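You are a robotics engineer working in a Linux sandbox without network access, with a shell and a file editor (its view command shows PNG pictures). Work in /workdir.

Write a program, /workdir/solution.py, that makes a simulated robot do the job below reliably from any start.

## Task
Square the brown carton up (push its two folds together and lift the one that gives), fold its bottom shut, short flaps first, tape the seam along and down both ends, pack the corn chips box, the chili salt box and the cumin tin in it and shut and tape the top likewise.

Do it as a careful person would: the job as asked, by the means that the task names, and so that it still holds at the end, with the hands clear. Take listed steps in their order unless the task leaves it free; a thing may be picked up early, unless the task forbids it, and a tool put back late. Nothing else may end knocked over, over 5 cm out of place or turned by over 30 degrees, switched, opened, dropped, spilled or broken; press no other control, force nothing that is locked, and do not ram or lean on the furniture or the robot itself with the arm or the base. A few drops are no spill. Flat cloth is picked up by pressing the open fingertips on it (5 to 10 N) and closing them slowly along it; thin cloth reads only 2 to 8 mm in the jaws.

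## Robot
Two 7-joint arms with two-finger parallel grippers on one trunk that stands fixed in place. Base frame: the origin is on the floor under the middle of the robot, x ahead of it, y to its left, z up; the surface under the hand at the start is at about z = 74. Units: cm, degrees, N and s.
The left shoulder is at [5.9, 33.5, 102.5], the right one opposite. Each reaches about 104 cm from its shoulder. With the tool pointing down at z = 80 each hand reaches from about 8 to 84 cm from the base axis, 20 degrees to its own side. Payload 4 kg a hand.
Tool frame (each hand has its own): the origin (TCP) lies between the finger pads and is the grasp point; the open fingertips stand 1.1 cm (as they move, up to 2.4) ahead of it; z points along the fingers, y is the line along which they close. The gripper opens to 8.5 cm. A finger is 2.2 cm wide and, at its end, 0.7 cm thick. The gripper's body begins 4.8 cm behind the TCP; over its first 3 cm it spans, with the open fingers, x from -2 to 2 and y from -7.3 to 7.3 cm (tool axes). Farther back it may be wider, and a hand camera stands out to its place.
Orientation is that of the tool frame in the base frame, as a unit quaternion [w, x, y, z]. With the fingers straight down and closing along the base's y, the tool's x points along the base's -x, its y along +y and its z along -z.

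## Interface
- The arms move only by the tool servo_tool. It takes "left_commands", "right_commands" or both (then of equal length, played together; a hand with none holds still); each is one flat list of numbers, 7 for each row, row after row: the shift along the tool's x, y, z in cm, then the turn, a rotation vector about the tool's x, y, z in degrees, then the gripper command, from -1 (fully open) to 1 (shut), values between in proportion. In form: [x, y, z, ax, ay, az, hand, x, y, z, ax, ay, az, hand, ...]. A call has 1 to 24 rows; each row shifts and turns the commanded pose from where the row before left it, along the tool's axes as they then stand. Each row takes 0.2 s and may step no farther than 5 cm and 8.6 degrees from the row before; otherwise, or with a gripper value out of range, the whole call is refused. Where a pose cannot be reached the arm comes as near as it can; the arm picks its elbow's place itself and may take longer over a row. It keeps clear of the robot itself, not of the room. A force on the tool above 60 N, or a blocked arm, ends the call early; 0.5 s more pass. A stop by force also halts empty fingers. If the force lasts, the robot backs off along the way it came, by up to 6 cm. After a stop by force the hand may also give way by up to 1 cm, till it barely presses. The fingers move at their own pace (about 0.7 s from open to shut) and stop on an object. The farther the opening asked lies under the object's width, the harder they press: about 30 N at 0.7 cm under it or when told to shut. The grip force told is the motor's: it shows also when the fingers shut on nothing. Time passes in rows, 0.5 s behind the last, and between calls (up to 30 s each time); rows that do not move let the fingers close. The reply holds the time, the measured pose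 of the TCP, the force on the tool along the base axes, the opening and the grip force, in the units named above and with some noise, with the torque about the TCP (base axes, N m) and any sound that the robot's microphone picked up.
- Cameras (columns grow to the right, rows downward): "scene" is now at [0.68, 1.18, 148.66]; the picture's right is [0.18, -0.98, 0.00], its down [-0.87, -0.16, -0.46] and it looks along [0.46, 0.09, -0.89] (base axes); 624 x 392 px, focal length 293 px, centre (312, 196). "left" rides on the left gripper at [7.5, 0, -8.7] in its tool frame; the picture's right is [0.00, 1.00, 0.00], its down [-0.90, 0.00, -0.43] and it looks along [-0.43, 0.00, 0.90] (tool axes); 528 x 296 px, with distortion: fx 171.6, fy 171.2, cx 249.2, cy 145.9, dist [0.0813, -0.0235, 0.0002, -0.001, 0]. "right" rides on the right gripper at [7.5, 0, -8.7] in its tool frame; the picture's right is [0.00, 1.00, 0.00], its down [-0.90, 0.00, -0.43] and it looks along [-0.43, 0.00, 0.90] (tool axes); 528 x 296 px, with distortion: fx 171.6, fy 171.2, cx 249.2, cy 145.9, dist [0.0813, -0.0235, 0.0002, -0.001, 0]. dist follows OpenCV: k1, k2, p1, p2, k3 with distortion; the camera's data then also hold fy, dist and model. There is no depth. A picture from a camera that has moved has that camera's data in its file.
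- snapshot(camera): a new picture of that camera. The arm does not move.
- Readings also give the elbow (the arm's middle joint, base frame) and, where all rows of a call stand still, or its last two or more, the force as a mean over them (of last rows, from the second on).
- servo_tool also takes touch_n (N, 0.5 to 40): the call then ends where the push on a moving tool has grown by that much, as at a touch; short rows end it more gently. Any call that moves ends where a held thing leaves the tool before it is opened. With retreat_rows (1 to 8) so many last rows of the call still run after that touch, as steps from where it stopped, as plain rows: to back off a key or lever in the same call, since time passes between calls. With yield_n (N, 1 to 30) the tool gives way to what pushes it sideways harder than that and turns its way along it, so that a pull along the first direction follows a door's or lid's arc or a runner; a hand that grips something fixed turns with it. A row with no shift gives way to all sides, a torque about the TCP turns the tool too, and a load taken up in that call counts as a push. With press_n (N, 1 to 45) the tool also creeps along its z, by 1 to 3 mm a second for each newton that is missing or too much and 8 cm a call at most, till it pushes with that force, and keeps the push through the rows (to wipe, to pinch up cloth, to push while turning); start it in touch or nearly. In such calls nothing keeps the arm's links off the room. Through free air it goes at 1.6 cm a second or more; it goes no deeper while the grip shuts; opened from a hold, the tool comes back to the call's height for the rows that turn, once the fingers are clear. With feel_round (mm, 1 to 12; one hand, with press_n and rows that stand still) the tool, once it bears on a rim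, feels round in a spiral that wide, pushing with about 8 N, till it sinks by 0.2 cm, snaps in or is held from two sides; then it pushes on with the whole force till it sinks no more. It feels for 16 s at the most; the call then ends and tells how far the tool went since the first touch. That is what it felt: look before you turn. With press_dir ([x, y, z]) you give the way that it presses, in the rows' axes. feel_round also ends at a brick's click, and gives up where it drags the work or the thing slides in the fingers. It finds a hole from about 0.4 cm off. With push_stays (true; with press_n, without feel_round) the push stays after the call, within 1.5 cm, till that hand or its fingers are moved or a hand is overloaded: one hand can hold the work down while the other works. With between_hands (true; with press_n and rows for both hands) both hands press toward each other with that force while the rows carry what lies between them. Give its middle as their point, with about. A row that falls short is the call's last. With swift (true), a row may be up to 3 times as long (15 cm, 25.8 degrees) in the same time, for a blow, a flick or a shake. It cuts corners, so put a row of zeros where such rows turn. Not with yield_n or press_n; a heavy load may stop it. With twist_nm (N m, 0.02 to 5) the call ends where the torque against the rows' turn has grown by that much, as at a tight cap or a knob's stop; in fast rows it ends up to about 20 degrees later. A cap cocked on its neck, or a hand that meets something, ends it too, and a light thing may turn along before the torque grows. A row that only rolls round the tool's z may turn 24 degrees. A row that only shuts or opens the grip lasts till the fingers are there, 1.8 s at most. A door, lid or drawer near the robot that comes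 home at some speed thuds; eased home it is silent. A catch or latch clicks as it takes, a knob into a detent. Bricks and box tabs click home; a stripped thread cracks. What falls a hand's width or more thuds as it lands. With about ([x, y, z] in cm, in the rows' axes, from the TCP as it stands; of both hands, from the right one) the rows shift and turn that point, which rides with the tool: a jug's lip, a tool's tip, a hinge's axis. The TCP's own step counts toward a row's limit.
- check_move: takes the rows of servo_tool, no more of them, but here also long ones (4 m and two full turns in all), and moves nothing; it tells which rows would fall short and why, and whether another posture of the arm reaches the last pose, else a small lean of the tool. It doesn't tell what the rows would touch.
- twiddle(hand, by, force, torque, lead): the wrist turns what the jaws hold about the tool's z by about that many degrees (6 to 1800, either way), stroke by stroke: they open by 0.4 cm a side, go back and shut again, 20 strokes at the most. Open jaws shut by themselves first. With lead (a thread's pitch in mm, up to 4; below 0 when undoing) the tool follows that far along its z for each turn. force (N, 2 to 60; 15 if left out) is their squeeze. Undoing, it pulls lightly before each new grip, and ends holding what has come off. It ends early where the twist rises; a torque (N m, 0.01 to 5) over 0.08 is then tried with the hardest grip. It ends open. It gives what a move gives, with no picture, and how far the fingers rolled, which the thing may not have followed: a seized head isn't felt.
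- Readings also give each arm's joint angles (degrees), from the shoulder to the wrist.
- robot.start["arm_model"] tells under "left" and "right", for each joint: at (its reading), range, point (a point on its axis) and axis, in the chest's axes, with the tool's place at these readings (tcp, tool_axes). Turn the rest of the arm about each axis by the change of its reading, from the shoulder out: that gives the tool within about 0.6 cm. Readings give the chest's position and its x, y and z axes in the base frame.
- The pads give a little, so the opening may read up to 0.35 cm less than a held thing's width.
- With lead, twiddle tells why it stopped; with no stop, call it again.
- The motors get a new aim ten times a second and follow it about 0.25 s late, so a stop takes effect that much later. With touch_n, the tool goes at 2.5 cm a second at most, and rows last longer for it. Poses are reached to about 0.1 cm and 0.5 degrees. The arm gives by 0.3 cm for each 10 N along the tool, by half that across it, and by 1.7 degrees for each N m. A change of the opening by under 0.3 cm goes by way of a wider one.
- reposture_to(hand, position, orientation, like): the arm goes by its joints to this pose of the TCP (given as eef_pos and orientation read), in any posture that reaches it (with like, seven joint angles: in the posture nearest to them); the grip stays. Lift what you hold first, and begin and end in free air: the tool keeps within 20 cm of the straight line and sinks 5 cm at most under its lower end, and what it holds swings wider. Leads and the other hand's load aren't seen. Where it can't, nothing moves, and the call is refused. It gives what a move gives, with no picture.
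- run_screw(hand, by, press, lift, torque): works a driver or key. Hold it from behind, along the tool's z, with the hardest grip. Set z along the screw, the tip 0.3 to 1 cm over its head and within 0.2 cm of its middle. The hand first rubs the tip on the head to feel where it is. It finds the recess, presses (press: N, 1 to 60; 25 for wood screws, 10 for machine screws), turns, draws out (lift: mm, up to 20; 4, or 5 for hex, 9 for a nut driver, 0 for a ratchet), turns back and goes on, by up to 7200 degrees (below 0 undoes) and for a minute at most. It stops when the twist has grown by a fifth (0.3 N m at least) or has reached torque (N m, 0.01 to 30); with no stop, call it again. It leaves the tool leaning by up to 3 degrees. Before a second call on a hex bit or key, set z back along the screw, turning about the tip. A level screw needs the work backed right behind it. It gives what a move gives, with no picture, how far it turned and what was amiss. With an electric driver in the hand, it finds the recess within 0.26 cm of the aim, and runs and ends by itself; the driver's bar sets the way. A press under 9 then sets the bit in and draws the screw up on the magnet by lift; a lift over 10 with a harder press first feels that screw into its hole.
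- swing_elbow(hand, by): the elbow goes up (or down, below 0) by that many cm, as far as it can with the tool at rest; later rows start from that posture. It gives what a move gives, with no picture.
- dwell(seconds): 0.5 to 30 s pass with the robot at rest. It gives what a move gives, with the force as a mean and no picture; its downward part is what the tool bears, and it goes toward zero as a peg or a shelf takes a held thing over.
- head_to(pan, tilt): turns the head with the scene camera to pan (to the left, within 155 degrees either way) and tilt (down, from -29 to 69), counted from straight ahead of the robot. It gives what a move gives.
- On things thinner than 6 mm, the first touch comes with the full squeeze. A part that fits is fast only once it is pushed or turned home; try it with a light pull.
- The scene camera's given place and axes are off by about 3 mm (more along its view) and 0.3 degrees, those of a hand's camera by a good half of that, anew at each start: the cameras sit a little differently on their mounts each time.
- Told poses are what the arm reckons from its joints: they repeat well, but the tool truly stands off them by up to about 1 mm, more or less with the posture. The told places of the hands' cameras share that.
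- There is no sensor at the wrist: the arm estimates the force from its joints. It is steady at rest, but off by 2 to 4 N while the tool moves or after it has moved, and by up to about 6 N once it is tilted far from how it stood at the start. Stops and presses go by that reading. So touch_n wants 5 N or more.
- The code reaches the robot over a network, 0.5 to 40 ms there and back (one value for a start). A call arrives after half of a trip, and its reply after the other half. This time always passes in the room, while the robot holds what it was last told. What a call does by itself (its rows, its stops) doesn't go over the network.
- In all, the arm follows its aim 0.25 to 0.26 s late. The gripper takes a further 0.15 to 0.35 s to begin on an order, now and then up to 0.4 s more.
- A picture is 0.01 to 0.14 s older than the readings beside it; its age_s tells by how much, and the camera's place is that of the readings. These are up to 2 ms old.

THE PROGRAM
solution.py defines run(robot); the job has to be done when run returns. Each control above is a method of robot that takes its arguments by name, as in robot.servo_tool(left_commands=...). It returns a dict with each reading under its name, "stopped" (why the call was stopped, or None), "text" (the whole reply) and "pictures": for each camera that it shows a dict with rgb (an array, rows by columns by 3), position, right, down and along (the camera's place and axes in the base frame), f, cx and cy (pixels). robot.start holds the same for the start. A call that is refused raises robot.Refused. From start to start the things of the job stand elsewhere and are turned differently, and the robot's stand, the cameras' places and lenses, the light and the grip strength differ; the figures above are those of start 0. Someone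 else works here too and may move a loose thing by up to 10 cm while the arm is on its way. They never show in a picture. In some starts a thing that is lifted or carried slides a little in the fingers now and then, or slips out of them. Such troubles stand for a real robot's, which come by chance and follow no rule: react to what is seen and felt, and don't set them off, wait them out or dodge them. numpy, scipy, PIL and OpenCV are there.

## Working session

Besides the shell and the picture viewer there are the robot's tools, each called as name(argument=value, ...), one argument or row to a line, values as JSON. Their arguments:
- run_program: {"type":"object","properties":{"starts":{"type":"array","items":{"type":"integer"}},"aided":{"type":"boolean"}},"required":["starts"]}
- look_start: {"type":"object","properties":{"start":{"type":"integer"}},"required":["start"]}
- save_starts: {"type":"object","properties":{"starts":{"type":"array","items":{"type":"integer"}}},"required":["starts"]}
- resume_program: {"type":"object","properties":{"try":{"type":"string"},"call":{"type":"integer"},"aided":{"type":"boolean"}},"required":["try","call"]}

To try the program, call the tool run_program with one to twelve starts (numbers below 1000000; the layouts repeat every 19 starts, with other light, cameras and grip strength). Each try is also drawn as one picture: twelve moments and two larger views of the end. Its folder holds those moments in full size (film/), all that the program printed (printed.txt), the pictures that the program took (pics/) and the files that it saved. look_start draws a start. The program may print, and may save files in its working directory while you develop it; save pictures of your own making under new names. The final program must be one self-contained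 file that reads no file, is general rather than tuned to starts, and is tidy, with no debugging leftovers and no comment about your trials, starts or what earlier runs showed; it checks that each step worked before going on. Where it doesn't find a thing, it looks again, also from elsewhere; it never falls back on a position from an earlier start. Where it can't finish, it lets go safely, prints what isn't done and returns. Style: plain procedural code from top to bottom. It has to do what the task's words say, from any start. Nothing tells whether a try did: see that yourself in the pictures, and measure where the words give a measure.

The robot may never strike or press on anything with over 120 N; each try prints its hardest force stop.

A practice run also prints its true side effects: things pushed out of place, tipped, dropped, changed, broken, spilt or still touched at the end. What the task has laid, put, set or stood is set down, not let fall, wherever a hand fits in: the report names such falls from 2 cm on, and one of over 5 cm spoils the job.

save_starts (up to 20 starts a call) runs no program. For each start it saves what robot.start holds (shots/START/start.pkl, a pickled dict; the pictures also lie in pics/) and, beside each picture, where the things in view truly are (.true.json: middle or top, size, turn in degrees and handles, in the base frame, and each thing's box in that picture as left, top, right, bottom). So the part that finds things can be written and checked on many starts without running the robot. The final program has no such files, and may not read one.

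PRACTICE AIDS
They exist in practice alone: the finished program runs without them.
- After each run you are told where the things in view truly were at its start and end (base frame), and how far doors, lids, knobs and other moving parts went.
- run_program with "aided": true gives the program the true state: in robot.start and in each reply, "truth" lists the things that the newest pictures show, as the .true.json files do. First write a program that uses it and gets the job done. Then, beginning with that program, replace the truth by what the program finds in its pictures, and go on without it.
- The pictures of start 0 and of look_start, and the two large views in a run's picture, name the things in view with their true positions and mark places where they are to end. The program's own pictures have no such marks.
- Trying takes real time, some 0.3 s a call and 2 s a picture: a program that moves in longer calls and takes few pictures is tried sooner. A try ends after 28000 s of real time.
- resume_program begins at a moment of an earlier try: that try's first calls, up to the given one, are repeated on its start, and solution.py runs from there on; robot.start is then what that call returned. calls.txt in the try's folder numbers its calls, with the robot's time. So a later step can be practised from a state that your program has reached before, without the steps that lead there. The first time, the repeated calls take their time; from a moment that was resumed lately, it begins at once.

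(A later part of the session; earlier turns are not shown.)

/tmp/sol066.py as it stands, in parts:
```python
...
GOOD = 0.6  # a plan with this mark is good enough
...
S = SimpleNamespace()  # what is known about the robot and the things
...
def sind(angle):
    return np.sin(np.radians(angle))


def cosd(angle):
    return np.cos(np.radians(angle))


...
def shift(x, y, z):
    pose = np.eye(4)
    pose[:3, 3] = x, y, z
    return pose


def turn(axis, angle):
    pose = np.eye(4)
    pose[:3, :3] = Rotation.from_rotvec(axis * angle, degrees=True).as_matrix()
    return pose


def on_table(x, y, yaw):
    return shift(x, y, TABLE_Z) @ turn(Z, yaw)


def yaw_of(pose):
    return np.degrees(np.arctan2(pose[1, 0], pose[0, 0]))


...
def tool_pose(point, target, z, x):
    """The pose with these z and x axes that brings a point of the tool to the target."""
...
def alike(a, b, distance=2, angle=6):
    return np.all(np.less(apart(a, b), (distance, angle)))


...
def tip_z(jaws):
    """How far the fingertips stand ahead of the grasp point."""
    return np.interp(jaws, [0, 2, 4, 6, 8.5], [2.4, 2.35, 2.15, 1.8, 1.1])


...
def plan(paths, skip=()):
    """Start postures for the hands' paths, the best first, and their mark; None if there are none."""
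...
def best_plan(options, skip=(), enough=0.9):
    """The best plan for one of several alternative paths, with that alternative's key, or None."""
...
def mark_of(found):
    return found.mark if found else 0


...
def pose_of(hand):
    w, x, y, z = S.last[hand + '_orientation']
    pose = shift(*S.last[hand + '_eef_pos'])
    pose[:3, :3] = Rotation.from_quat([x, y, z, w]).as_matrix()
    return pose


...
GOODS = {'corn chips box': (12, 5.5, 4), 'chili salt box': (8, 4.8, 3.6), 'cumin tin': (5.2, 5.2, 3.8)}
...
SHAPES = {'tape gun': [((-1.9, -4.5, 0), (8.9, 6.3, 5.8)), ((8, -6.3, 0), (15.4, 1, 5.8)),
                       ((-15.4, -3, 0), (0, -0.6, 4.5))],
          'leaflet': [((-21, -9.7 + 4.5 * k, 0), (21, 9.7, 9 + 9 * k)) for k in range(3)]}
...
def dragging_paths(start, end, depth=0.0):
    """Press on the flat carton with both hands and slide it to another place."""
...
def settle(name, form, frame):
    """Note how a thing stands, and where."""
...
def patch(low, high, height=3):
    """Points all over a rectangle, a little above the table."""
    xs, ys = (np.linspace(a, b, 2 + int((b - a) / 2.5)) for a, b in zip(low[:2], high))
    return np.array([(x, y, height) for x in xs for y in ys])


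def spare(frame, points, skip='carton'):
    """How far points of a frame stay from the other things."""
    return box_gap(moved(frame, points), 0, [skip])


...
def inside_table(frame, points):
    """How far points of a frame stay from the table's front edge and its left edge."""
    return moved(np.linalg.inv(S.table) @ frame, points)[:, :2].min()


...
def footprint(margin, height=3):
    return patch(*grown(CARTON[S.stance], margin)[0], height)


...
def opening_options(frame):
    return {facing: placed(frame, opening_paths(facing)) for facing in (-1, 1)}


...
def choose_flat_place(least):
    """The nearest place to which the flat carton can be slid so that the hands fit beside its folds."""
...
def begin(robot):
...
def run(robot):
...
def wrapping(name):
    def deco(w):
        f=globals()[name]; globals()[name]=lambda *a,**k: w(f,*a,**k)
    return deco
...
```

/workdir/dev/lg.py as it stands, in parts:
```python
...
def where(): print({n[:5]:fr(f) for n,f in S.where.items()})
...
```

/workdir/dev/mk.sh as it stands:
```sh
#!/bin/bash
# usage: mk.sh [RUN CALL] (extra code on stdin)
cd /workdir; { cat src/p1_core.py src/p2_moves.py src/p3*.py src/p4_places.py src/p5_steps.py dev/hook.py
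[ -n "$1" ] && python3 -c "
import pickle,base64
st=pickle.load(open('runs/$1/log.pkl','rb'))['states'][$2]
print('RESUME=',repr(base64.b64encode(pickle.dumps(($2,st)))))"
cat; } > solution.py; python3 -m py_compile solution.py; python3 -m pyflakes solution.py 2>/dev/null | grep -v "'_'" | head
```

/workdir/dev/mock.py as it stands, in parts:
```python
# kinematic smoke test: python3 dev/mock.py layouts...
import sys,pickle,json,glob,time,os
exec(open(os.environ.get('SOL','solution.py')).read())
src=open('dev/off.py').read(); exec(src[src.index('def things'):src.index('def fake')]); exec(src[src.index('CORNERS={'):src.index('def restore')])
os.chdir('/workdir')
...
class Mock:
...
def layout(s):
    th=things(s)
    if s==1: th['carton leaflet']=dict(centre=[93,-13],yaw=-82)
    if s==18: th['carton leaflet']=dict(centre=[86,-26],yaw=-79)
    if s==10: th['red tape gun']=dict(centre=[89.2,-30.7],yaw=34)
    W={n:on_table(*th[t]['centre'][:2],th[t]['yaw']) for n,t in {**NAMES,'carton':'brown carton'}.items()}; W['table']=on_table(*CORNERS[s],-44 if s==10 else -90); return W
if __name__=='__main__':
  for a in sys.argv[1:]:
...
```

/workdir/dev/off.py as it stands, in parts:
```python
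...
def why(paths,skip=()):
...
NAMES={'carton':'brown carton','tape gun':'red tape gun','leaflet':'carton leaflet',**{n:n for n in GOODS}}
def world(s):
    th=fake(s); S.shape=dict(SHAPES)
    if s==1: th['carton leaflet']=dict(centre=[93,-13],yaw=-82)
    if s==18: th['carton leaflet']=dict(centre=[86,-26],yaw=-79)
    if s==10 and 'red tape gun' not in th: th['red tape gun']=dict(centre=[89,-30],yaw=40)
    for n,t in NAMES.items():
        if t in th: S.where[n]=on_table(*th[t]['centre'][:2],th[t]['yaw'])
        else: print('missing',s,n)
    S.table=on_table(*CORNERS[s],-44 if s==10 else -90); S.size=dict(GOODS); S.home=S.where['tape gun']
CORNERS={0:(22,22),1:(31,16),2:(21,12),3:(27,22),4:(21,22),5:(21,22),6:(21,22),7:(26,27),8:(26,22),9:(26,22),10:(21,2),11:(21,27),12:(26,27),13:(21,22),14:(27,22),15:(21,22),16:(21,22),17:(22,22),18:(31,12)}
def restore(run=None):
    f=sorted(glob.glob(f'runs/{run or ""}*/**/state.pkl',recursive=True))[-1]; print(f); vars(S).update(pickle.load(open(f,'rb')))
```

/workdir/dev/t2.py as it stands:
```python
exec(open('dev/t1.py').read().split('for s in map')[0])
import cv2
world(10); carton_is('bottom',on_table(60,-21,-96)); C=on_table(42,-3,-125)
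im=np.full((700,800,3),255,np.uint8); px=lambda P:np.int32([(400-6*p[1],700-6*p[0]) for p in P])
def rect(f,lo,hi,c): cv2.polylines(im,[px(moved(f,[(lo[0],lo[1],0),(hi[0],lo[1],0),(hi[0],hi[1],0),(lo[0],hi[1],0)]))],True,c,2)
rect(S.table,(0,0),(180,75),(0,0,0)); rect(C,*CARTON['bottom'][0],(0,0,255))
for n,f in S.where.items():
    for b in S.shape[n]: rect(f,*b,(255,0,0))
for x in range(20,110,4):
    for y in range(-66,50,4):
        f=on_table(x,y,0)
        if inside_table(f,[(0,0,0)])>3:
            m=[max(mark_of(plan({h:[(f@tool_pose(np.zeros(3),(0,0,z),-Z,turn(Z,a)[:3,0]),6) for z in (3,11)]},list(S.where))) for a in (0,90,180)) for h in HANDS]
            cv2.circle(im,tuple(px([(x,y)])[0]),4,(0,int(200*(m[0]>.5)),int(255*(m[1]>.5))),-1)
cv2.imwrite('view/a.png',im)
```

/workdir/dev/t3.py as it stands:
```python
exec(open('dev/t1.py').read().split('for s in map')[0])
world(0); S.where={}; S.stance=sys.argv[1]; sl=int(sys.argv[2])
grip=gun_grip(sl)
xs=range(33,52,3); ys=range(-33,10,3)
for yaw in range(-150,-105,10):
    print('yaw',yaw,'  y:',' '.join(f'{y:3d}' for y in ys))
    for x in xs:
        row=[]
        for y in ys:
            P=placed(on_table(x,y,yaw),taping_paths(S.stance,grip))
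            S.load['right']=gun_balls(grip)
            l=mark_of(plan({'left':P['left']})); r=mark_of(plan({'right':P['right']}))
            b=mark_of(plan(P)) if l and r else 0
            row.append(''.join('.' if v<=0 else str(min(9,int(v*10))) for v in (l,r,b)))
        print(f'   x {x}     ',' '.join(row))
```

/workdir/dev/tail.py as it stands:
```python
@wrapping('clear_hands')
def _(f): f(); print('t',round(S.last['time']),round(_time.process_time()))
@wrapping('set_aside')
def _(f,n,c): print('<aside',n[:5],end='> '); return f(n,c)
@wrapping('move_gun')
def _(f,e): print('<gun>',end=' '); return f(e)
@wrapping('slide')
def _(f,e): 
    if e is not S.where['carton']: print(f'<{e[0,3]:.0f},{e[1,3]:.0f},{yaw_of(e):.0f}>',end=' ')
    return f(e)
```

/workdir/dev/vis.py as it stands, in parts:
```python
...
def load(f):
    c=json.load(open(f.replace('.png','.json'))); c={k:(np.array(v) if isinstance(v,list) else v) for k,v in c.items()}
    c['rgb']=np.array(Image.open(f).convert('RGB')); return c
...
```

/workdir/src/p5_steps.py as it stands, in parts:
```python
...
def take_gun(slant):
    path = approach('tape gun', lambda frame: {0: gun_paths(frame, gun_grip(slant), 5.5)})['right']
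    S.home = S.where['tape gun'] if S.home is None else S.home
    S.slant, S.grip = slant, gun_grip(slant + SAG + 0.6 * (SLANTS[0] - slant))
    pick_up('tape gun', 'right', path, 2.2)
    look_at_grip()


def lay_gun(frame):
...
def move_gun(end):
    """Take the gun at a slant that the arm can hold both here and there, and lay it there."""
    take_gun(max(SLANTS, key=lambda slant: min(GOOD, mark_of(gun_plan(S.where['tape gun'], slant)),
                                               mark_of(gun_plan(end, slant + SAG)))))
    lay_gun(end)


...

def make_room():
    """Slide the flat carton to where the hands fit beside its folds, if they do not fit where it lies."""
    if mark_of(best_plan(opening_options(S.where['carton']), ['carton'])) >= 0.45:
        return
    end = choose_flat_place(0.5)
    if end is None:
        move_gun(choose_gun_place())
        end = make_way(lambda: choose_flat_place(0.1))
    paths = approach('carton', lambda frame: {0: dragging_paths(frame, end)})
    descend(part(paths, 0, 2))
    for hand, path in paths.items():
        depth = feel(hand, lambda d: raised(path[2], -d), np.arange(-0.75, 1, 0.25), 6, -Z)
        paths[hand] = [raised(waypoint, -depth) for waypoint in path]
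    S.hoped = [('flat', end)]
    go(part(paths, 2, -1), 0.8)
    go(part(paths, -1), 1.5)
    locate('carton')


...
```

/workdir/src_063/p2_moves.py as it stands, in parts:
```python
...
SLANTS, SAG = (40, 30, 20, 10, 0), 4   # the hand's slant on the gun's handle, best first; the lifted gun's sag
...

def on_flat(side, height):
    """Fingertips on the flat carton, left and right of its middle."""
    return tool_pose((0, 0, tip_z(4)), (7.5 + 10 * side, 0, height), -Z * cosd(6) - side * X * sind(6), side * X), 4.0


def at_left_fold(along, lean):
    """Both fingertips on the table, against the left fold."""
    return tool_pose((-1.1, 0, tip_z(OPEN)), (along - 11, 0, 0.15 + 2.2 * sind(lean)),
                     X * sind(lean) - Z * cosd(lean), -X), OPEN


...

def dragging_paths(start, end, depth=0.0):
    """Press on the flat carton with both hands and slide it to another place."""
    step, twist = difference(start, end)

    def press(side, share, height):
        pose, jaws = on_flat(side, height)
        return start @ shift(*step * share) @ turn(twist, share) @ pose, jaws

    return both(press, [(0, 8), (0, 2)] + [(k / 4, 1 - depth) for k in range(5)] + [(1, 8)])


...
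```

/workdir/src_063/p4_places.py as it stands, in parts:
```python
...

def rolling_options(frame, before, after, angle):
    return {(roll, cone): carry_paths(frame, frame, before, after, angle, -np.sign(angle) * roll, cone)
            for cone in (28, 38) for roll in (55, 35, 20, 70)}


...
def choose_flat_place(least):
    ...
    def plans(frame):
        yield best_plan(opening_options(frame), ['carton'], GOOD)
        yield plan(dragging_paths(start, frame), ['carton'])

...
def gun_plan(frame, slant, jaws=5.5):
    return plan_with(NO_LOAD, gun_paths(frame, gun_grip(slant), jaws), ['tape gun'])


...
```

```bash
cd /workdir; python3 - <<'EOF'
s=open('dev/mock.py').read()
a=s.index("if __name__=='__main__':")
s=s[:a]+'''def world(s):
    WORLD=layout(s%19)
    if s>=19:
        g=np.random.default_rng(s)
        for n in ('carton','tape gun',*GOODS):
            for _ in range(50):
                vars(S).update(where={k:v for k,v in WORLD.items() if k!='table'},table=WORLD['table'],shape=dict(SHAPES),size={}); [settle(k,'flat' if k=='carton' else GOODS[k],WORLD[k]) for k in ('carton',*GOODS)]
                f=shift(*g.uniform(-5,5,2),0)@WORLD[n]@turn(Z,g.uniform(-10,10)); P=np.vstack([patch(*b,1) for b in S.shape[n]])
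                if spare(f,P,n)>1 and inside_table(f,P)>-1: WORLD[n]=f; break
    return WORLD
fr=lambda f: 'NONE' if f is None else f'({f[0,3]:.1f},{f[1,3]:.1f},{yaw_of(f):.0f})'
def setup(s):
    W=world(s); begin(Mock(pickle.load(open(f'shots/{s%19}/start.pkl','rb')))); S.table=W.pop('table')
    for k,v in W.items(): settle(k,'flat' if k=='carton' else GOODS.get(k),v)
    print(s,{n[:5]:fr(f) for n,f in S.where.items()},fr(S.table))
if __name__=='__main__' and sys.argv[0].endswith('mock.py'):
  for a in sys.argv[1:]:
    s=int(a); WORLD=world(s); t=time.time(); print('layout',s,end=': ')
    run(Mock(pickle.load(open(f'shots/{s%19}/start.pkl','rb')))); print(f'{time.time()-t:.0f}s sim {S.last["time"]:.0f}',flush=True)
'''
open('dev/mock.py','w').write(s)
EOF
cat > /tmp/st.py <<'EOF'
exec(open('dev/mock.py').read())
for s in (10,29,48,67,86): setup(s)
setup(10)
del S.where['tape gun']
for n in GOODS: del S.where[n]
for yaw in (-45,-55,-65,-75,-85):
    print('yaw',yaw)
    for x in range(40,72,5):
        row=[]
        for y in range(-25,21,5):
            f=on_table(x,y,yaw)
            if inside_table(f,[(-11,-9,0),(26,-9,0)])<=0: row.append('  t ')
            elif spare(f,footprint(0))<1: row.append('  l ')
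            else: row.append(f"{mark_of(best_plan(opening_options(f),['carton'],GOOD)):4.1f}")
        print(x,' '.join(row))
EOF
time OMP_NUM_THREADS=1 python3 /tmp/st.py
```

```text
10 {'tape ': '(89.2,-30.7,34)', 'leafl': '(79.2,23.8,-35)', 'corn ': '(52.7,18.5,-163)', 'chili': '(40.1,-6.2,177)', 'cumin': '(41.5,5.2,-131)', 'carto': '(62.6,-6.6,-56)'} (21.0,2.0,-44)
29 {'tape ': '(87.4,-30.8,29)', 'leafl': '(79.2,23.8,-35)', 'corn ': '(53.8,15.8,-168)', 'chili': '(38.9,-5.5,-178)', 'cumin': '(37.0,5.8,-122)', 'carto': '(67.4,-3.0,-53)'} (21.0,2.0,-44)
48 {'tape ': '(90.1,-30.4,39)', 'leafl': '(79.2,23.8,-35)', 'corn ': '(49.8,14.6,-171)', 'chili': '(39.9,-7.4,171)', 'cumin': '(40.0,6.9,-127)', 'carto': '(64.5,-5.1,-49)'} (21.0,2.0,-44)
67 {'tape ': '(91.4,-32.3,32)', 'leafl': '(79.2,23.8,-35)', 'corn ': '(50.0,16.9,-159)', 'chili': '(38.0,-8.2,180)', 'cumin': '(38.2,5.7,-125)', 'carto': '(65.8,-3.1,-47)'} (21.0,2.0,-44)
86 {'tape ': '(92.8,-32.6,27)', 'leafl': '(79.2,23.8,-35)', 'corn ': '(51.0,15.2,-158)', 'chili': '(38.7,-8.2,170)', 'cumin': '(38.8,4.4,-128)', 'carto': '(63.8,-2.9,-51)'} (21.0,2.0,-44)
10 {'tape ': '(89.2,-30.7,34)', 'leafl': '(79.2,23.8,-35)', 'corn ': '(52.7,18.5,-163)', 'chili': '(40.1,-6.2,177)', 'cumin': '(41.5,5.2,-131)', 'carto': '(62.6,-6.6,-56)'} (21.0,2.0,-44)
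yaw -45
40   t    t    t    t    t   0.5  0.1   t    t    t 
45   t    t    t    t   1.0  1.0  0.6  0.3   t    t 
50   t    t    t   1.0  1.0  0.7  0.7  0.8  0.8   t 
55   t    t   0.0  0.8  0.4  0.0  0.0  0.0   l    l 
60   t   0.0  0.0  0.0  0.0  0.0  0.0   l    l    l 
65  0.0  0.0  0.0  0.0  0.0  0.0   l    l    l    l 
70  0.0  0.0  0.0  0.0  0.0   l    l    l    l    l 
yaw -55
40   t    t    t    t    t    t    t    t    t    t 
45   t    t    t    t    t   0.6  0.7   t    t    t 
50   t    t    t    t   1.0  1.0  0.9  1.0   t    t 
55   t    t    t   1.0  1.0  1.0  1.0   l    l    t 
60   t    t   0.0  0.0  0.0  0.0   l    l    l    l 
65   t   0.0  0.0  0.0  0.0  0.0   l    l    l    l 
70  0.0  0.0  0.0  0.0  0.0   l    l    l    l    l 
yaw -65
40   t    t    t    t    t    t    t    t    t    t 
45   t    t    t    t    t    t   1.0   t    t    t 
50   t    t    t    t    t   1.0  1.0  1.0   t    t 
55   t    t    t    t   1.0  1.0  1.0   l    l    t 
60   t    t    t   1.0  1.0  1.0   l    l    l    l 
65   t    t   0.0  0.0  0.0  0.0   l    l    l    l 
70   t   0.0  0.0  0.0  0.0   l    l    l    l    l 
yaw -75
40   t    t    t    t    t    t    t    t    t    t 
45   t    t    t    t    t    t    t    t    t    t 
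50   t    t    t    t    t    t   1.0  1.0   t    t 
55   t    t    t    t    t   1.0  1.0   l    l    t 
60   t    t    t    t   1.0  1.0   l    l    l    l 
65   t    t    t   1.0  1.0  0.9   l    l    l    l 
70   t    t   0.0  0.0  0.0   l    l    l    l    l 
yaw -85
40   t    t    t    t    t    t    t    t    t    t 
45   t    t    t    t    t    t    t    t    t    t 
50   t    t    t    t    t    t    t   1.0   t    t 
55   t    t    t    t    t    t   0.8   l    l    t 
60   t    t    t    t    t   1.0   l    l    l    l 
65   t    t    t    t   1.0  0.0   l    l    l    l 
70   t    t    t   1.0  0.0   l    l    l    l    l 
real	0m15.225s
user	0m14.984s
sys	0m0.216s
```

```bash
cd /workdir; cat > /tmp/st.py <<'EOF'
exec(open('dev/mock.py').read())
_s=open('dev/off.py').read(); exec(_s[_s.index('def why'):_s.index('NAMES=')])
for s in (10,29,48,67,86):
    setup(s); e=on_table(56,-5,-57); st=S.where['carton']
    print('  open',mark_of(best_plan(opening_options(e),['carton'],GOOD)),'drag',mark_of(plan(dragging_paths(st,e),['carton'])),why(dragging_paths(st,e),['carton']))
    t=time.time(); print('  ',fr(choose_flat_place(.5)),time.time()-t)
EOF
time OMP_NUM_THREADS=1 python3 /tmp/st.py
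```

```text
10 {'tape ': '(89.2,-30.7,34)', 'leafl': '(79.2,23.8,-35)', 'corn ': '(52.7,18.5,-163)', 'chili': '(40.1,-6.2,177)', 'cumin': '(41.5,5.2,-131)', 'carto': '(62.6,-6.6,-56)'} (21.0,2.0,-44)
  open 0 drag 1.0 l: m26 j7=-149@0/11 room1.6@4 ball15table err0.1 step5 | r: m11 j6=-106@10/11 room1.6@4 ball10table err0.1 step7
   (61.7,-5.6,-74) 0.7868571281433105
29 {'tape ': '(87.4,-30.8,29)', 'leafl': '(79.2,23.8,-35)', 'corn ': '(53.8,15.8,-168)', 'chili': '(38.9,-5.5,-178)', 'cumin': '(37.0,5.8,-122)', 'carto': '(67.4,-3.0,-53)'} (21.0,2.0,-44)
  open 1.0 drag 0 l: m16 j3=-159@11/15 room1.6@4 ball15table err0.1 step4 | r:nostart
   NONE 7.213312387466431
48 {'tape ': '(90.1,-30.4,39)', 'leafl': '(79.2,23.8,-35)', 'corn ': '(49.8,14.6,-171)', 'chili': '(39.9,-7.4,171)', 'cumin': '(40.0,6.9,-127)', 'carto': '(64.5,-5.1,-49)'} (21.0,2.0,-44)
  open 0.7673199997177074 drag 0 l: m9 j7=-166@3/11 room1.6@4 ball15table err0.1 step5 | r:nostart
   NONE 11.304187297821045
67 {'tape ': '(91.4,-32.3,32)', 'leafl': '(79.2,23.8,-35)', 'corn ': '(50.0,16.9,-159)', 'chili': '(38.0,-8.2,180)', 'cumin': '(38.2,5.7,-125)', 'carto': '(65.8,-3.1,-47)'} (21.0,2.0,-44)
  open 1.0 drag 0 l: m12 j5=163@14/15 room1.6@4 ball15table err0.1 step4 | r:nostart
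   NONE 18.32045006752014
86 {'tape ': '(92.8,-32.6,27)', 'leafl': '(79.2,23.8,-35)', 'corn ': '(51.0,15.2,-158)', 'chili': '(38.7,-8.2,170)', 'cumin': '(38.8,4.4,-128)', 'carto': '(63.8,-2.9,-51)'} (21.0,2.0,-44)
  open 0.508986397813772 drag 0 l: m11 j5=164@10/11 room1.6@4 ball15table err0.1 step4 | r: m1 j6=-116@10/11 room1.6@4 ball10table err1.1 step17
   NONE 19.5022976398468
real	0m59.034s
user	0m58.499s
sys	0m0.524s
```

```bash
cd /workdir; python3 - <<'EOF'
p='src/p2_moves.py'; s=open(p).read()
a=s.index("def on_flat("); b=s.index("def at_left_fold")
s=s[:a]+'''def on_flat(side, height, lean):
    """Fingertips on the flat carton, left and right of its middle; leaning toward the robot, they reach farther."""
    return tool_pose((0, 0, tip_z(4)), (7.5 + 10 * side, -lean / 6, height + 2.4 * sind(lean)),
                     Y * sind(lean) - Z * cosd(lean) - side * X * sind(6), side * X), 4.0


'''+s[b:]
s=s.replace("def dragging_paths(start, end, depth=0.0):","def dragging_paths(start, end, lean):").replace("on_flat(side, height)\n","on_flat(side, height, lean)\n").replace("(k / 4, 1 - depth)","(k / 4, 1)")
open(p,'w').write(s)
p='src/p4_places.py'; s=open(p).read()
s=s.replace('''def rolling_options(''','''def dragging_options(start, end):
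    return {lean: dragging_paths(start, end, lean) for lean in (0, 25)}


def rolling_options(''')
s=s.replace("yield plan(dragging_paths(start, frame), ['carton'])","yield best_plan(dragging_options(start, frame), ['carton'], GOOD)")
open(p,'w').write(s)
p='src/p5_steps.py'; s=open(p).read()
s=s.replace('''    """Slide the flat carton to where the hands fit beside its folds, if they do not fit where it lies."""
    if mark_of(best_plan(opening_options(S.where['carton']), ['carton'])) >= 0.45:
        return
''','''    """Slide the flat carton to where the hands fit beside its folds."""
''')
s=s.replace("lambda frame: {0: dragging_paths(frame, end)}","lambda frame: dragging_options(frame, end)")
s=s.replace('''    make_room()
    paths''','''    for least in (0.45, 0.05):
        if mark_of(best_plan(opening_options(S.where['carton']), ['carton'])) < least:
            make_room()
    paths''')
s=s.replace('''    take_gun(max(SLANTS, key=lambda slant: min(GOOD, mark_of(gun_plan(S.where['tape gun'], slant)),
                                               mark_of(gun_plan(end, slant + SAG)))))
    lay_gun(end)
''','''    start = S.where['tape gun']
    if not alike(start, end):
        take_gun(max(SLANTS, key=lambda slant: min(GOOD, mark_of(gun_plan(start, slant)), mark_of(gun_plan(end, slant + SAG)))))
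        lay_gun(end)
''')
open(p,'w').write(s)
EOF
cat dev/tail.py - > /tmp/t2.py <<'EOF'
@wrapping('dragging_paths')
def _(f,s,e,l): r=f(s,e,l); LEANS.append((r['left'][0][0],l)); return r
LEANS=[]
@wrapping('make_room')
def _(f):
    f(); print('<drag lean',25 if pose_of('left')[2,2]>-.95 else 0,end='> ')
EOF
dev/mk.sh < /tmp/t2.py; (OMP_NUM_THREADS=1 python3 dev/mock.py 29 48 9 | cut -c1-300 & OMP_NUM_THREADS=1 python3 dev/mock.py 10 67 86 | cut -c1-300; wait)
```

```text
layout 29: ftt#0 stcu#7 <drag lean 25> ttbu#43 <57,-18,-96> ftsbf#77 <aside chili> <44,-6,-130> ftlbf#139 ttb#168 [stuck -11.2 nudge 0.0] tttu#234 <54,-18,-78> stf#297 <50,-12,-130> ptccb#338 ptcsb#356 ptct#372 ftstf#392 <44,-6,-125> ftltf#426 ttt#454 [stuck -11.2 nudge 0.0] pttgb#515 cth#525 t 1167
The carton is packed and taped shut.
64s sim 1167
layout 48: ftt#0 stcu#7 <drag lean 25> ttbu#43 <60,-21,-96> ftsbf#78 <aside chili> <48,-9,-145> ftlbf#142 ttb#170 [stuck -11.2 nudge 0.0] tttu#240 <54,-18,-78> stf#311 <53,-12,-130> ptccb#355 ptcsb#374 ptct#391 ftstf#410 <44,-6,-125> ftltf#443 ttt#472 [stuck -11.2 nudge 0.0] pttgb#532 cth#542 t 1199
The carton is packed and taped shut.
39s sim 1199
layout 9: ftt#0 stcu#6 <gun> <drag lean 0> ttbu#66 ftsbf#85 <42,-18,-130> ftlbf#125 ttb#150 [stuck -11.2 nudge 0.0] tttu#221 <42,-24,-96> stf#291 <41,-27,-120> ptccb#332 ptcsb#349 ptct#368 ftstf#389 <42,-15,-130> ftltf#421 ttt#451 [stuck -11.2 nudge 0.0] pttgb#519 <gun> cth#539 t 1171 127
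The carton is packed and taped shut.
24s sim 1171
layout 10: ftt#0 stcu#7 <drag lean 0> ttbu#44 <60,-21,-96> ftsbf#77 <aside chili> <48,-9,-145> ftlbf#146 ttb#172 [stuck -11.2 nudge 0.0] tttu#242 <57,-18,-84> stf#315 <aside cumin> <47,-9,-140> ptccb#376 ptcsb#398 ptct#415 ftstf#432 <44,-6,-125> ftltf#465 ttt#495 [stuck -11.2 nudge 0.0] pttgb#560 ct
The carton is packed and taped shut.
62s sim 1257
layout 67: ftt#0 stcu#7 <drag lean 25> ttbu#43 <57,-18,-96> ftsbf#78 <aside chili> <48,-9,-145> ftlbf#138 ttb#168 [stuck -11.2 nudge 0.0] tttu#238 <54,-18,-78> stf#310 <53,-12,-130> ptccb#351 ptcsb#369 ptct#384 ftstf#402 <44,-6,-125> ftltf#435 ttt#465 [stuck -11.2 nudge 0.0] pttgb#526 cth#536 t 1194
The carton is packed and taped shut.
47s sim 1194
layout 86: ftt#0 stcu#7 <drag lean 25> ttbu#43 <57,-18,-96> ftsbf#77 <aside chili> <48,-9,-145> ftlbf#141 ttb#171 [stuck -11.2 nudge 0.0] tttu#241 <54,-18,-78> stf#313 <53,-12,-140> ptccb#355 ptcsb#376 ptct#395 ftstf#414 <44,-6,-125> ftltf#450 ttt#479 [stuck -11.2 nudge 0.0] pttgb#540 cth#551 t 1221
The carton is packed and taped shut.
82s sim 1221
```

```bash
cd /workdir; cat /tmp/t2.py - > /tmp/t3.py <<'EOF'
FORCE=[1]
@wrapping('dragging_options')
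def _(f,s,e): o=f(s,e); return {25:o[25]} if FORCE[0] and plan(o[25],['carton']) else o
@wrapping('make_room')
def _(f):
    try: f()
    finally: FORCE[0]=0; w=S.where['carton']; print(f'<at {w[0,3]:.1f},{w[1,3]:.1f},{yaw_of(w):.0f} for {END_[0][0,3]:.1f},{END_[0][1,3]:.1f},{yaw_of(END_[0]):.0f}>',end=' ')
END_=[np.eye(4)]
@wrapping('choose_flat_place')
def _(f,l):
    r=f(l)
    if r is not None: END_[0]=r
    return r
EOF
dev/mk.sh < /tmp/t3.py; OMP_NUM_THREADS=1 python3 dev/mock.py 0 | cut -c1-200
```

```text
layout 0: ftt#0 stcu#9 ttbu#33 ftsbf#56 <40,-15,-130> ftlbf#96 ttb#122 [stuck -11.2 nudge 0.0] tttu#190 <42,-18,-96> stf#259 <38,-15,-130> ptccb#302 ptcsb#326 ptct#344 ftstf#364 <40,-15,-130> ftltf#39
The carton is packed and taped shut.
15s sim 1099
```

run_program(
  starts=[48,51,52,53],
  aided=true,
)

```text
start 48: the program ran to its end; ended at 719 s after 348 calls; force stops 0; side effects: none; picture: runs/067_start48/film.png
truly, at the start (base frame, cm): brown carton middle [62.6, -6.6, 74.2], turned -56.0 degrees; corn chips box middle [52.7, 18.5, 76.0], turned -163.0 degrees; brown carton inside top [58.9, -9.1, 81.8], turned -56.0 degrees; chili salt box middle [40.1, -6.2, 75.8], turned 177.0 degrees; cumin tin middle [41.5, 5.2, 75.9], turned -131.0 degrees; brown carton back bottom flap middle [63.5, -24.0, 75.1], turned to 0.0 degrees (shut 90.0, open 0.0); brown carton front bottom flap middle [55.2, -11.5, 74.2], turned to 0.0 degrees (shut 90.0, open 0.0); brown carton left bottom flap middle [53.5, -8.4, 74.8], turned to 0.0 degrees (shut 90.0, open 0.0); brown carton back wall middle [70.9, -19.1, 75.1], turned to 178.0 degrees (shut 90.0, open 0.0); brown carton left wall middle [60.6, -3.7, 74.8], turned to 2.0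 degrees (shut 90.0, open 0.0); carton leaflet middle [79.2, 23.8, 87.3], turned -35.0 degrees; brown carton back top flap middle [78.3, -14.1, 75.1], turned to 0.0 degrees (shut 90.0, open 0.0); brown carton front top flap middle [69.9, -1.7, 74.2], turned to 0.0 degrees (shut 90.0, open 0.0); brown carton left top flap middle [67.7, 1.0, 74.8], turned to 0.0 degrees (shut 90.0, open 0.0)
truly, at the end (base frame, cm): brown carton middle [43.9, -2.0, 86.6], turned -144.0 degrees; corn chips box middle [52.7, 18.5, 76.0], turned -163.0 degrees; chili salt box middle [66.0, 5.7, 75.8], turned 90.0 degrees; cumin tin middle [41.5, 5.2, 75.9], turned -131.0 degrees; brown carton right bottom flap middle [42.2, -12.8, 91.0], turned to 94.1 degrees (shut 90.0, open 0.0); brown carton back bottom flap middle [50.6, -12.3, 94.0], turned to 53.2 degrees (shut 90.0, open 0.0); brown carton right wall middle [39.1, -14.9, 86.6], turned to 87.9 degrees (shut 90.0, open 0.0); brown carton front bottom flap middle [45.7, -4.5, 94.0], turned to 53.2 degrees (shut 90.0, open 0.0); brown carton back wall middle [52.4, -14.8, 86.6], turned to 92.1 degrees (shut 90.0, open 0.0); brown carton left bottom flap middle [54.1, -4.0, 91.3], turned to 90.3 degrees (shut 90.0, open 0.0)
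truly, parts that move: brown carton back bottom flap turns from 90 (shut) to 0 (open) degrees: 0 at the start, 0 to 90.3 on the way, 53.2 at the end; brown carton front bottom flap turns from 90 (shut) to 0 (open) degrees: 0 at the start, 0 to 90.3 on the way, 53.2 at the end; brown carton left bottom flap turns from 90 (shut) to 0 (open) degrees: 0 at the start, 0 to 148.9 on the way, 90.3 at the end; brown carton back wall turns from 90 (shut) to 0 (open) degrees: 178 at the start, 47.4 to 178 on the way, 92.1 at the end; brown carton left wall turns from 90 (shut) to 0 (open) degrees: 2 at the start, 2 to 132.6 on the way, 89 at the end; brown carton back top flap turns from 90 (shut) to 0 (open) degrees: 0 at the start, 0 to 1.4 on the way, 1.1 at the end; brown carton front top flap turns from 90 (shut) to 0 (open) degrees: 0 at the start, 0 to 1.5 on the way, 0.9 at the end; brown carton left top flap turns from 90 (shut) to 0 (open) degrees: 0 at the start, 0 to 0 on the way, 0 at the end
ftt#0 stcu#12 <at 62.5,-6.1,-56 for 63.1,-2.9,-87>    FAIL #35 feel < make_room < square_up
square the carton up: the left hand does not meet what it should
<drag lean 0> <at 62.9,-1.4,-79 for 62.7,-1.2,-81> ttbu#103 <57,-21,-102> ftsbf#149 <aside chili> <48,-9,-145> [100] [92] ftlbf#239 [56] [56] ttb#274    see tape gun c29 #286  q0.52 s395 err [-0.1  0.3] -3
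   STOP #301 reposture_to stopped (right hand): the held thing left the tool; the commanded pose is now the measured one
   THUD #301
   FAIL #302 check_loads < reposture < travel < take_up < approach < tape
tape the bottom: the tape gun has slipped from the right hand
   see chili salt box c34 #318  q0.38 s90 err [-0.   0.2] 3
<gun>    FAIL #318 approach < take_gun < move_gun < fetch_gun < tape
tape the bottom: the arms cannot work on the tape gun where it is
<gun>    FAIL #324 approach < take_gun < move_gun < fetch_gun < tape
tape the bottom: the arms cannot work on the tape gun where it is
<gun>    FAIL #330 approach < take_gun < move_gun < fetch_gun < tape
tape the bottom: the arms cannot work on the tape gun where it is
lth#330 pttgb#330 <gun>    FAIL #330 approach < take_gun < move_gun < return_gun
put the tape gun back: the arms cannot work on the tape gun where it is
<gun>    FAIL #336 approach < take_gun < move_gun < return_gun
put the tape gun back: the arms cannot work on the tape gun where it is
<gun>    FAIL #342 approach < take_gun < move_gun < return_gun
put the tape gun back: the arms cannot work on the tape gun where it is
<gun>    FAIL #348 approach < take_gun < move_gun < return_gun
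put the tape gun back: the arms cannot work on the tape gun where it is
cth#348 t 719 127
Not done: tape the bottom; turn the top up; spread the flaps; pack the corn chips box; pack the chili salt box; pack the cumin tin; fold the short top flaps; fold the long top flaps; tape the top; put the tape gun back

start 51: the program ran to its end; ended at 1443 s after 789 calls; force stops 0; side effects: none; picture: runs/067_start51/film.png
truly, at the start (base frame, cm): brown carton middle [37.4, -8.9, 74.2], turned -93.0 degrees; corn chips box middle [29.9, 11.8, 76.0], turned 116.0 degrees; brown carton inside top [32.9, -8.7, 81.8], turned -93.0 degrees; chili salt box middle [45.6, 7.8, 75.8], turned -19.0 degrees; cumin tin middle [59.4, 8.4, 75.9], turned 48.0 degrees; brown carton back top flap middle [45.4, -24.4, 75.1], turned to 0.0 degrees (shut 90.0, open 0.0); brown carton back wall middle [36.5, -23.9, 75.1], turned to 178.0 degrees (shut 90.0, open 0.0); brown carton front top flap middle [46.2, -9.5, 74.2], turned to 0.0 degrees (shut 90.0, open 0.0); brown carton left top flap middle [46.0, -5.9, 74.8], turned to 0.0 degrees (shut 90.0, open 0.0); brown carton back bottom flap middle [27.6, -23.4, 75.1], turned to 0.0 degrees (shut 90.0, open 0.0); brown carton left wall middle [37.6, -5.4, 74.8], turned to 2.0 degrees (shut 90.0, open 0.0); red tape gun middle [54.5, -51.3, 76.9], turned -3.0 degrees; brown carton front bottom flap middle [28.5, -8.4, 74.2], turned to 0.0 degrees (shut 90.0, open 0.0); brown carton left bottom flap middle [29.1, -4.9, 74.8], turned to 0.0 degrees (shut 90.0, open 0.0); carton leaflet middle [80.1, -8.4, 87.3], turned -83.0 degrees
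truly, at the end (base frame, cm): brown carton middle [46.0, -19.9, 79.2], turned -128.0 degrees; red tape gun middle [54.6, -51.4, 76.9], turned -5.0 degrees; brown carton right top flap middle [35.5, -21.0, 83.8], turned to 91.9 degrees (shut 90.0, open 0.0); brown carton right wall middle [33.1, -24.0, 79.2], turned to 90.7 degrees (shut 90.0, open 0.0); brown carton front top flap middle [43.0, -17.6, 84.3], turned to 90.4 degrees (shut 90.0, open 0.0); brown carton back top flap middle [37.0, -12.7, 84.3], turned to 90.5 degrees (shut 90.0, open 0.0)
truly, parts that move: brown carton back top flap turns from 90 (shut) to 0 (open) degrees: 0 at the start, -98.3 to 90.5 on the way, 90.5 at the end; brown carton back wall turns from 90 (shut) to 0 (open) degrees: 178 at the start, 46.9 to 178 on the way, 89.3 at the end; brown carton front top flap turns from 90 (shut) to 0 (open) degrees: 0 at the start, -98 to 90.4 on the way, 90.4 at the end; brown carton left top flap turns from 90 (shut) to 0 (open) degrees: 0 at the start, 0 to 152.2 on the way, 92.7 at the end; brown carton back bottom flap turns from 90 (shut) to 0 (open) degrees: 0 at the start, 0 to 90.5 on the way, 90 at the end; brown carton left wall turns from 90 (shut) to 0 (open) degrees: 2 at the start, 2 to 133.1 on the way, 90.7 at the end; brown carton front bottom flap turns from 90 (shut) to 0 (open) degrees: 0 at the start, 0 to 90.5 on the way, 90 at the end; brown carton left bottom flap turns from 90 (shut) to 0 (open) degrees: 0 at the start, 0 to 151.9 on the way, 89.7 at the end
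ftt#0 stcu#12 <drag lean 0> <at 37.7,-10.4,-94 for 37.9,-10.5,-94> ttbu#69 ftsbf#98 <40,-15,-130> [96] [96] ftlbf#151 [56] [76] ttb#187 [stuck -10.8 nudge 0.0] tttu#293 <42,-18,-96> stf#391 <38,-15,-120>    see carton c29 #433 top q0.20 s480 err [ 0.  -0.1] -1
   see carton c30 #448 top q0.24 s294 err [ 0.2 -0. ] -1
[-60] [-60] ptccb#448 ptcsb#484 ptct#518 ftstf#551 <40,-15,-130> [92] [92] ftltf#606 [52] [72] ttt#647 [stuck -10.8 nudge 0.0] pttgb#758 cth#779 t 1443 103
The carton is packed and taped shut.

start 52: the program ran to its end; ended at 1499 s after 806 calls; force stops 0; side effects: none; picture: runs/067_start52/film.png
truly, at the start (base frame, cm): brown carton middle [44.6, -12.6, 74.2], turned -60.0 degrees; corn chips box middle [33.5, 9.3, 76.0], turned 77.0 degrees; brown carton inside top [40.7, -14.9, 81.8], turned -60.0 degrees; chili salt box middle [48.9, 12.9, 75.8], turned 115.0 degrees; cumin tin middle [60.5, 12.5, 75.9], turned 141.0 degrees; brown carton back bottom flap middle [44.4, -30.1, 75.1], turned to 0.0 degrees (shut 90.0, open 0.0); brown carton back wall middle [52.1, -25.6, 75.1], turned to 178.0 degrees (shut 90.0, open 0.0); brown carton back top flap middle [59.8, -21.1, 75.1], turned to 0.0 degrees (shut 90.0, open 0.0); red tape gun middle [46.0, -53.5, 76.9], turned 18.0 degrees; brown carton front bottom flap middle [36.9, -17.1, 74.2], turned to 0.0 degrees (shut 90.0, open 0.0); brown carton left top flap middle [50.2, -5.3, 74.8], turned to 0.0 degrees (shut 90.0, open 0.0); brown carton left bottom flap middle [35.5, -13.9, 74.8], turned to 0.0 degrees (shut 90.0, open 0.0); brown carton left wall middle [42.8, -9.6, 74.8], turned to 2.0 degrees (shut 90.0, open 0.0); brown carton front top flap middle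 [52.3, -8.2, 74.2], turned to 0.0 degrees (shut 90.0, open 0.0)
truly, at the end (base frame, cm): brown carton middle [45.8, -20.2, 79.2], turned -130.0 degrees; red tape gun middle [46.1, -53.2, 76.9], turned 17.0 degrees; brown carton right top flap middle [35.2, -20.9, 83.8], turned to 92.1 degrees (shut 90.0, open 0.0); brown carton right wall middle [32.7, -23.8, 79.2], turned to 90.0 degrees (shut 90.0, open 0.0); brown carton front top flap middle [42.8, -17.7, 84.3], turned to 90.4 degrees (shut 90.0, open 0.0); brown carton back top flap middle [36.9, -12.7, 84.3], turned to 90.4 degrees (shut 90.0, open 0.0)
truly, parts that move: brown carton back bottom flap turns from 90 (shut) to 0 (open) degrees: 0 at the start, 0 to 90.5 on the way, 90 at the end; brown carton back wall turns from 90 (shut) to 0 (open) degrees: 178 at the start, 47.3 to 178 on the way, 90 at the end; brown carton back top flap turns from 90 (shut) to 0 (open) degrees: 0 at the start, -98 to 90.5 on the way, 90.4 at the end; brown carton front bottom flap turns from 90 (shut) to 0 (open) degrees: 0 at the start, 0 to 90.5 on the way, 90 at the end; brown carton left top flap turns from 90 (shut) to 0 (open) degrees: 0 at the start, 0 to 151.3 on the way, 92 at the end; brown carton left bottom flap turns from 90 (shut) to 0 (open) degrees: 0 at the start, 0 to 151.4 on the way, 89.7 at the end; brown carton left wall turns from 90 (shut) to 0 (open) degrees: 2 at the start, 2 to 132.7 on the way, 90 at the end; brown carton front top flap turns from 90 (shut) to 0 (open) degrees: 0 at the start, -97.7 to 90.4 on the way, 90.4 at the end
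ftt#0    see tape gun c1 #11  q0.45 s653 err [0.  0.7] 0
   see chili salt box c4 #11  q0.38 s323 err [-0.1 -0. ] -6
stcu#11 ttbu#39 <42,-18,-96> ftsbf#92 <40,-15,-130> [96] [100] ftlbf#144 [56] [56] ttb#180 [stuck -10.8 nudge 0.0] tttu#290 <42,-18,-96>    see carton c23 #358 bottom q0.24 s501 err [-0.2  0.3] 0
stf#392 <38,-18,-120> [-60] [-60] ptccb#448 ptcsb#489 ptct#524    STOP #535 servo_tool stopped in row 12 (left hand): the held thing left the tool; the commanded pose is now the measured one
   THUD #535
   FAIL #536 check_loads < play < go < move_good < pack
pack the cumin tin: the cumin tin has slipped from the left hand
ftstf#569 <40,-15,-130> [92] [92] ftltf#623    see carton c50 #662 top q0.23 s484 err [-0.  -0.2] 0
[52] [56] ttt#662 [stuck -10.8 nudge 0.0] pttgb#776 cth#795 t 1499 109
The carton is packed and taped shut.

start 53: the program ran to its end; ended at 1619 s after 852 calls; force stops 0; side effects: none; picture: runs/067_start53/film.png
truly, at the start (base frame, cm): brown carton middle [38.2, -12.9, 74.2], turned -83.0 degrees; corn chips box middle [41.2, 13.7, 76.0], turned 123.0 degrees; brown carton inside top [33.7, -13.4, 81.8], turned -83.0 degrees; chili salt box middle [38.7, 3.3, 75.8], turned -178.0 degrees; cumin tin middle [56.3, 13.4, 75.9], turned 152.0 degrees; brown carton back top flap middle [48.8, -26.7, 75.1], turned to 0.0 degrees (shut 90.0, open 0.0); brown carton back wall middle [39.9, -27.8, 75.1], turned to 178.0 degrees (shut 90.0, open 0.0); brown carton back bottom flap middle [31.1, -28.8, 75.1], turned to 0.0 degrees (shut 90.0, open 0.0); red tape gun middle [46.2, -47.4, 76.9], turned 4.0 degrees; brown carton front top flap middle [47.0, -11.8, 74.2], turned to 0.0 degrees (shut 90.0, open 0.0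); brown carton left top flap middle [46.2, -8.4, 74.8], turned to 0.0 degrees (shut 90.0, open 0.0); brown carton left wall middle [37.8, -9.4, 74.8], turned to 2.0 degrees (shut 90.0, open 0.0); brown carton front bottom flap middle [29.4, -13.9, 74.2], turned to 0.0 degrees (shut 90.0, open 0.0); brown carton left bottom flap middle [29.3, -10.4, 74.8], turned to 0.0 degrees (shut 90.0, open 0.0); carton leaflet middle [79.2, -11.5, 87.3], turned -85.0 degrees
truly, at the end (base frame, cm): brown carton middle [45.9, -20.2, 79.2], turned -129.0 degrees; red tape gun middle [46.4, -47.6, 76.9], turned 15.0 degrees; brown carton right top flap middle [35.5, -21.1, 83.8], turned to 92.4 degrees (shut 90.0, open 0.0); brown carton right wall middle [33.0, -24.1, 79.2], turned to 91.3 degrees (shut 90.0, open 0.0); brown carton front top flap middle [42.9, -17.9, 84.3], turned to 90.4 degrees (shut 90.0, open 0.0); brown carton back top flap middle [37.1, -12.8, 84.3], turned to 90.4 degrees (shut 90.0, open 0.0)
truly, parts that move: brown carton back top flap turns from 90 (shut) to 0 (open) degrees: 0 at the start, -97.3 to 90.4 on the way, 90.4 at the end; brown carton back wall turns from 90 (shut) to 0 (open) degrees: 178 at the start, 46.6 to 178 on the way, 88.7 at the end; brown carton back bottom flap turns from 90 (shut) to 0 (open) degrees: 0 at the start, 0 to 90.4 on the way, 90 at the end; brown carton front top flap turns from 90 (shut) to 0 (open) degrees: 0 at the start, -98.6 to 90.4 on the way, 90.4 at the end; brown carton left top flap turns from 90 (shut) to 0 (open) degrees: 0 at the start, 0 to 151.1 on the way, 92.5 at the end; brown carton left wall turns from 90 (shut) to 0 (open) degrees: 2 at the start, 2 to 133.4 on the way, 91.3 at the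 end; brown carton front bottom flap turns from 90 (shut) to 0 (open) degrees: 0 at the start, 0 to 90.5 on the way, 90.1 at the end; brown carton left bottom flap turns from 90 (shut) to 0 (open) degrees: 0 at the start, 0 to 148.2 on the way, 89.7 at the end
ftt#0 stcu#10 <gun>    grip #22 [ 0.4 -0.2 -1.7] [-0.   6.6 -0.7]
<drag lean 0> <at 38.9,-16.6,-89 for 38.9,-16.6,-89>    ! chili salt box moved [-3.9 -0.9  0. ] #79
   ! chili salt box moved [-1.8 -0.4  0. ] #80
   STOP #96 servo_tool stopped in row 15 (left hand): the arm was blocked (hand on something outside); the commanded pose is now the 
   FAIL #97 go < square_up
square the carton up: stopped in row 15 (left hand): the arm was blocked (hand on something outside); the commanded pose is now the measured one
ttbu#135 ftsbf#162 <40,-15,-130> [96] [92] ftlbf#219 [56] [56] ttb#255 [stuck -10.5 nudge 0.0] tttu#365 <42,-21,-96> stf#459 <38,-24,-120> [-56] [-60] ptccb#515 ptcsb#552 ptct#589 ftstf#625 <40,-15,-130> [92] [92] ftltf#679 [56] [56] ttt#715 [stuck -10.8 nudge 0.0] pttgb#823 cth#842 t 1619 117
The carton is packed and taped shut.
```

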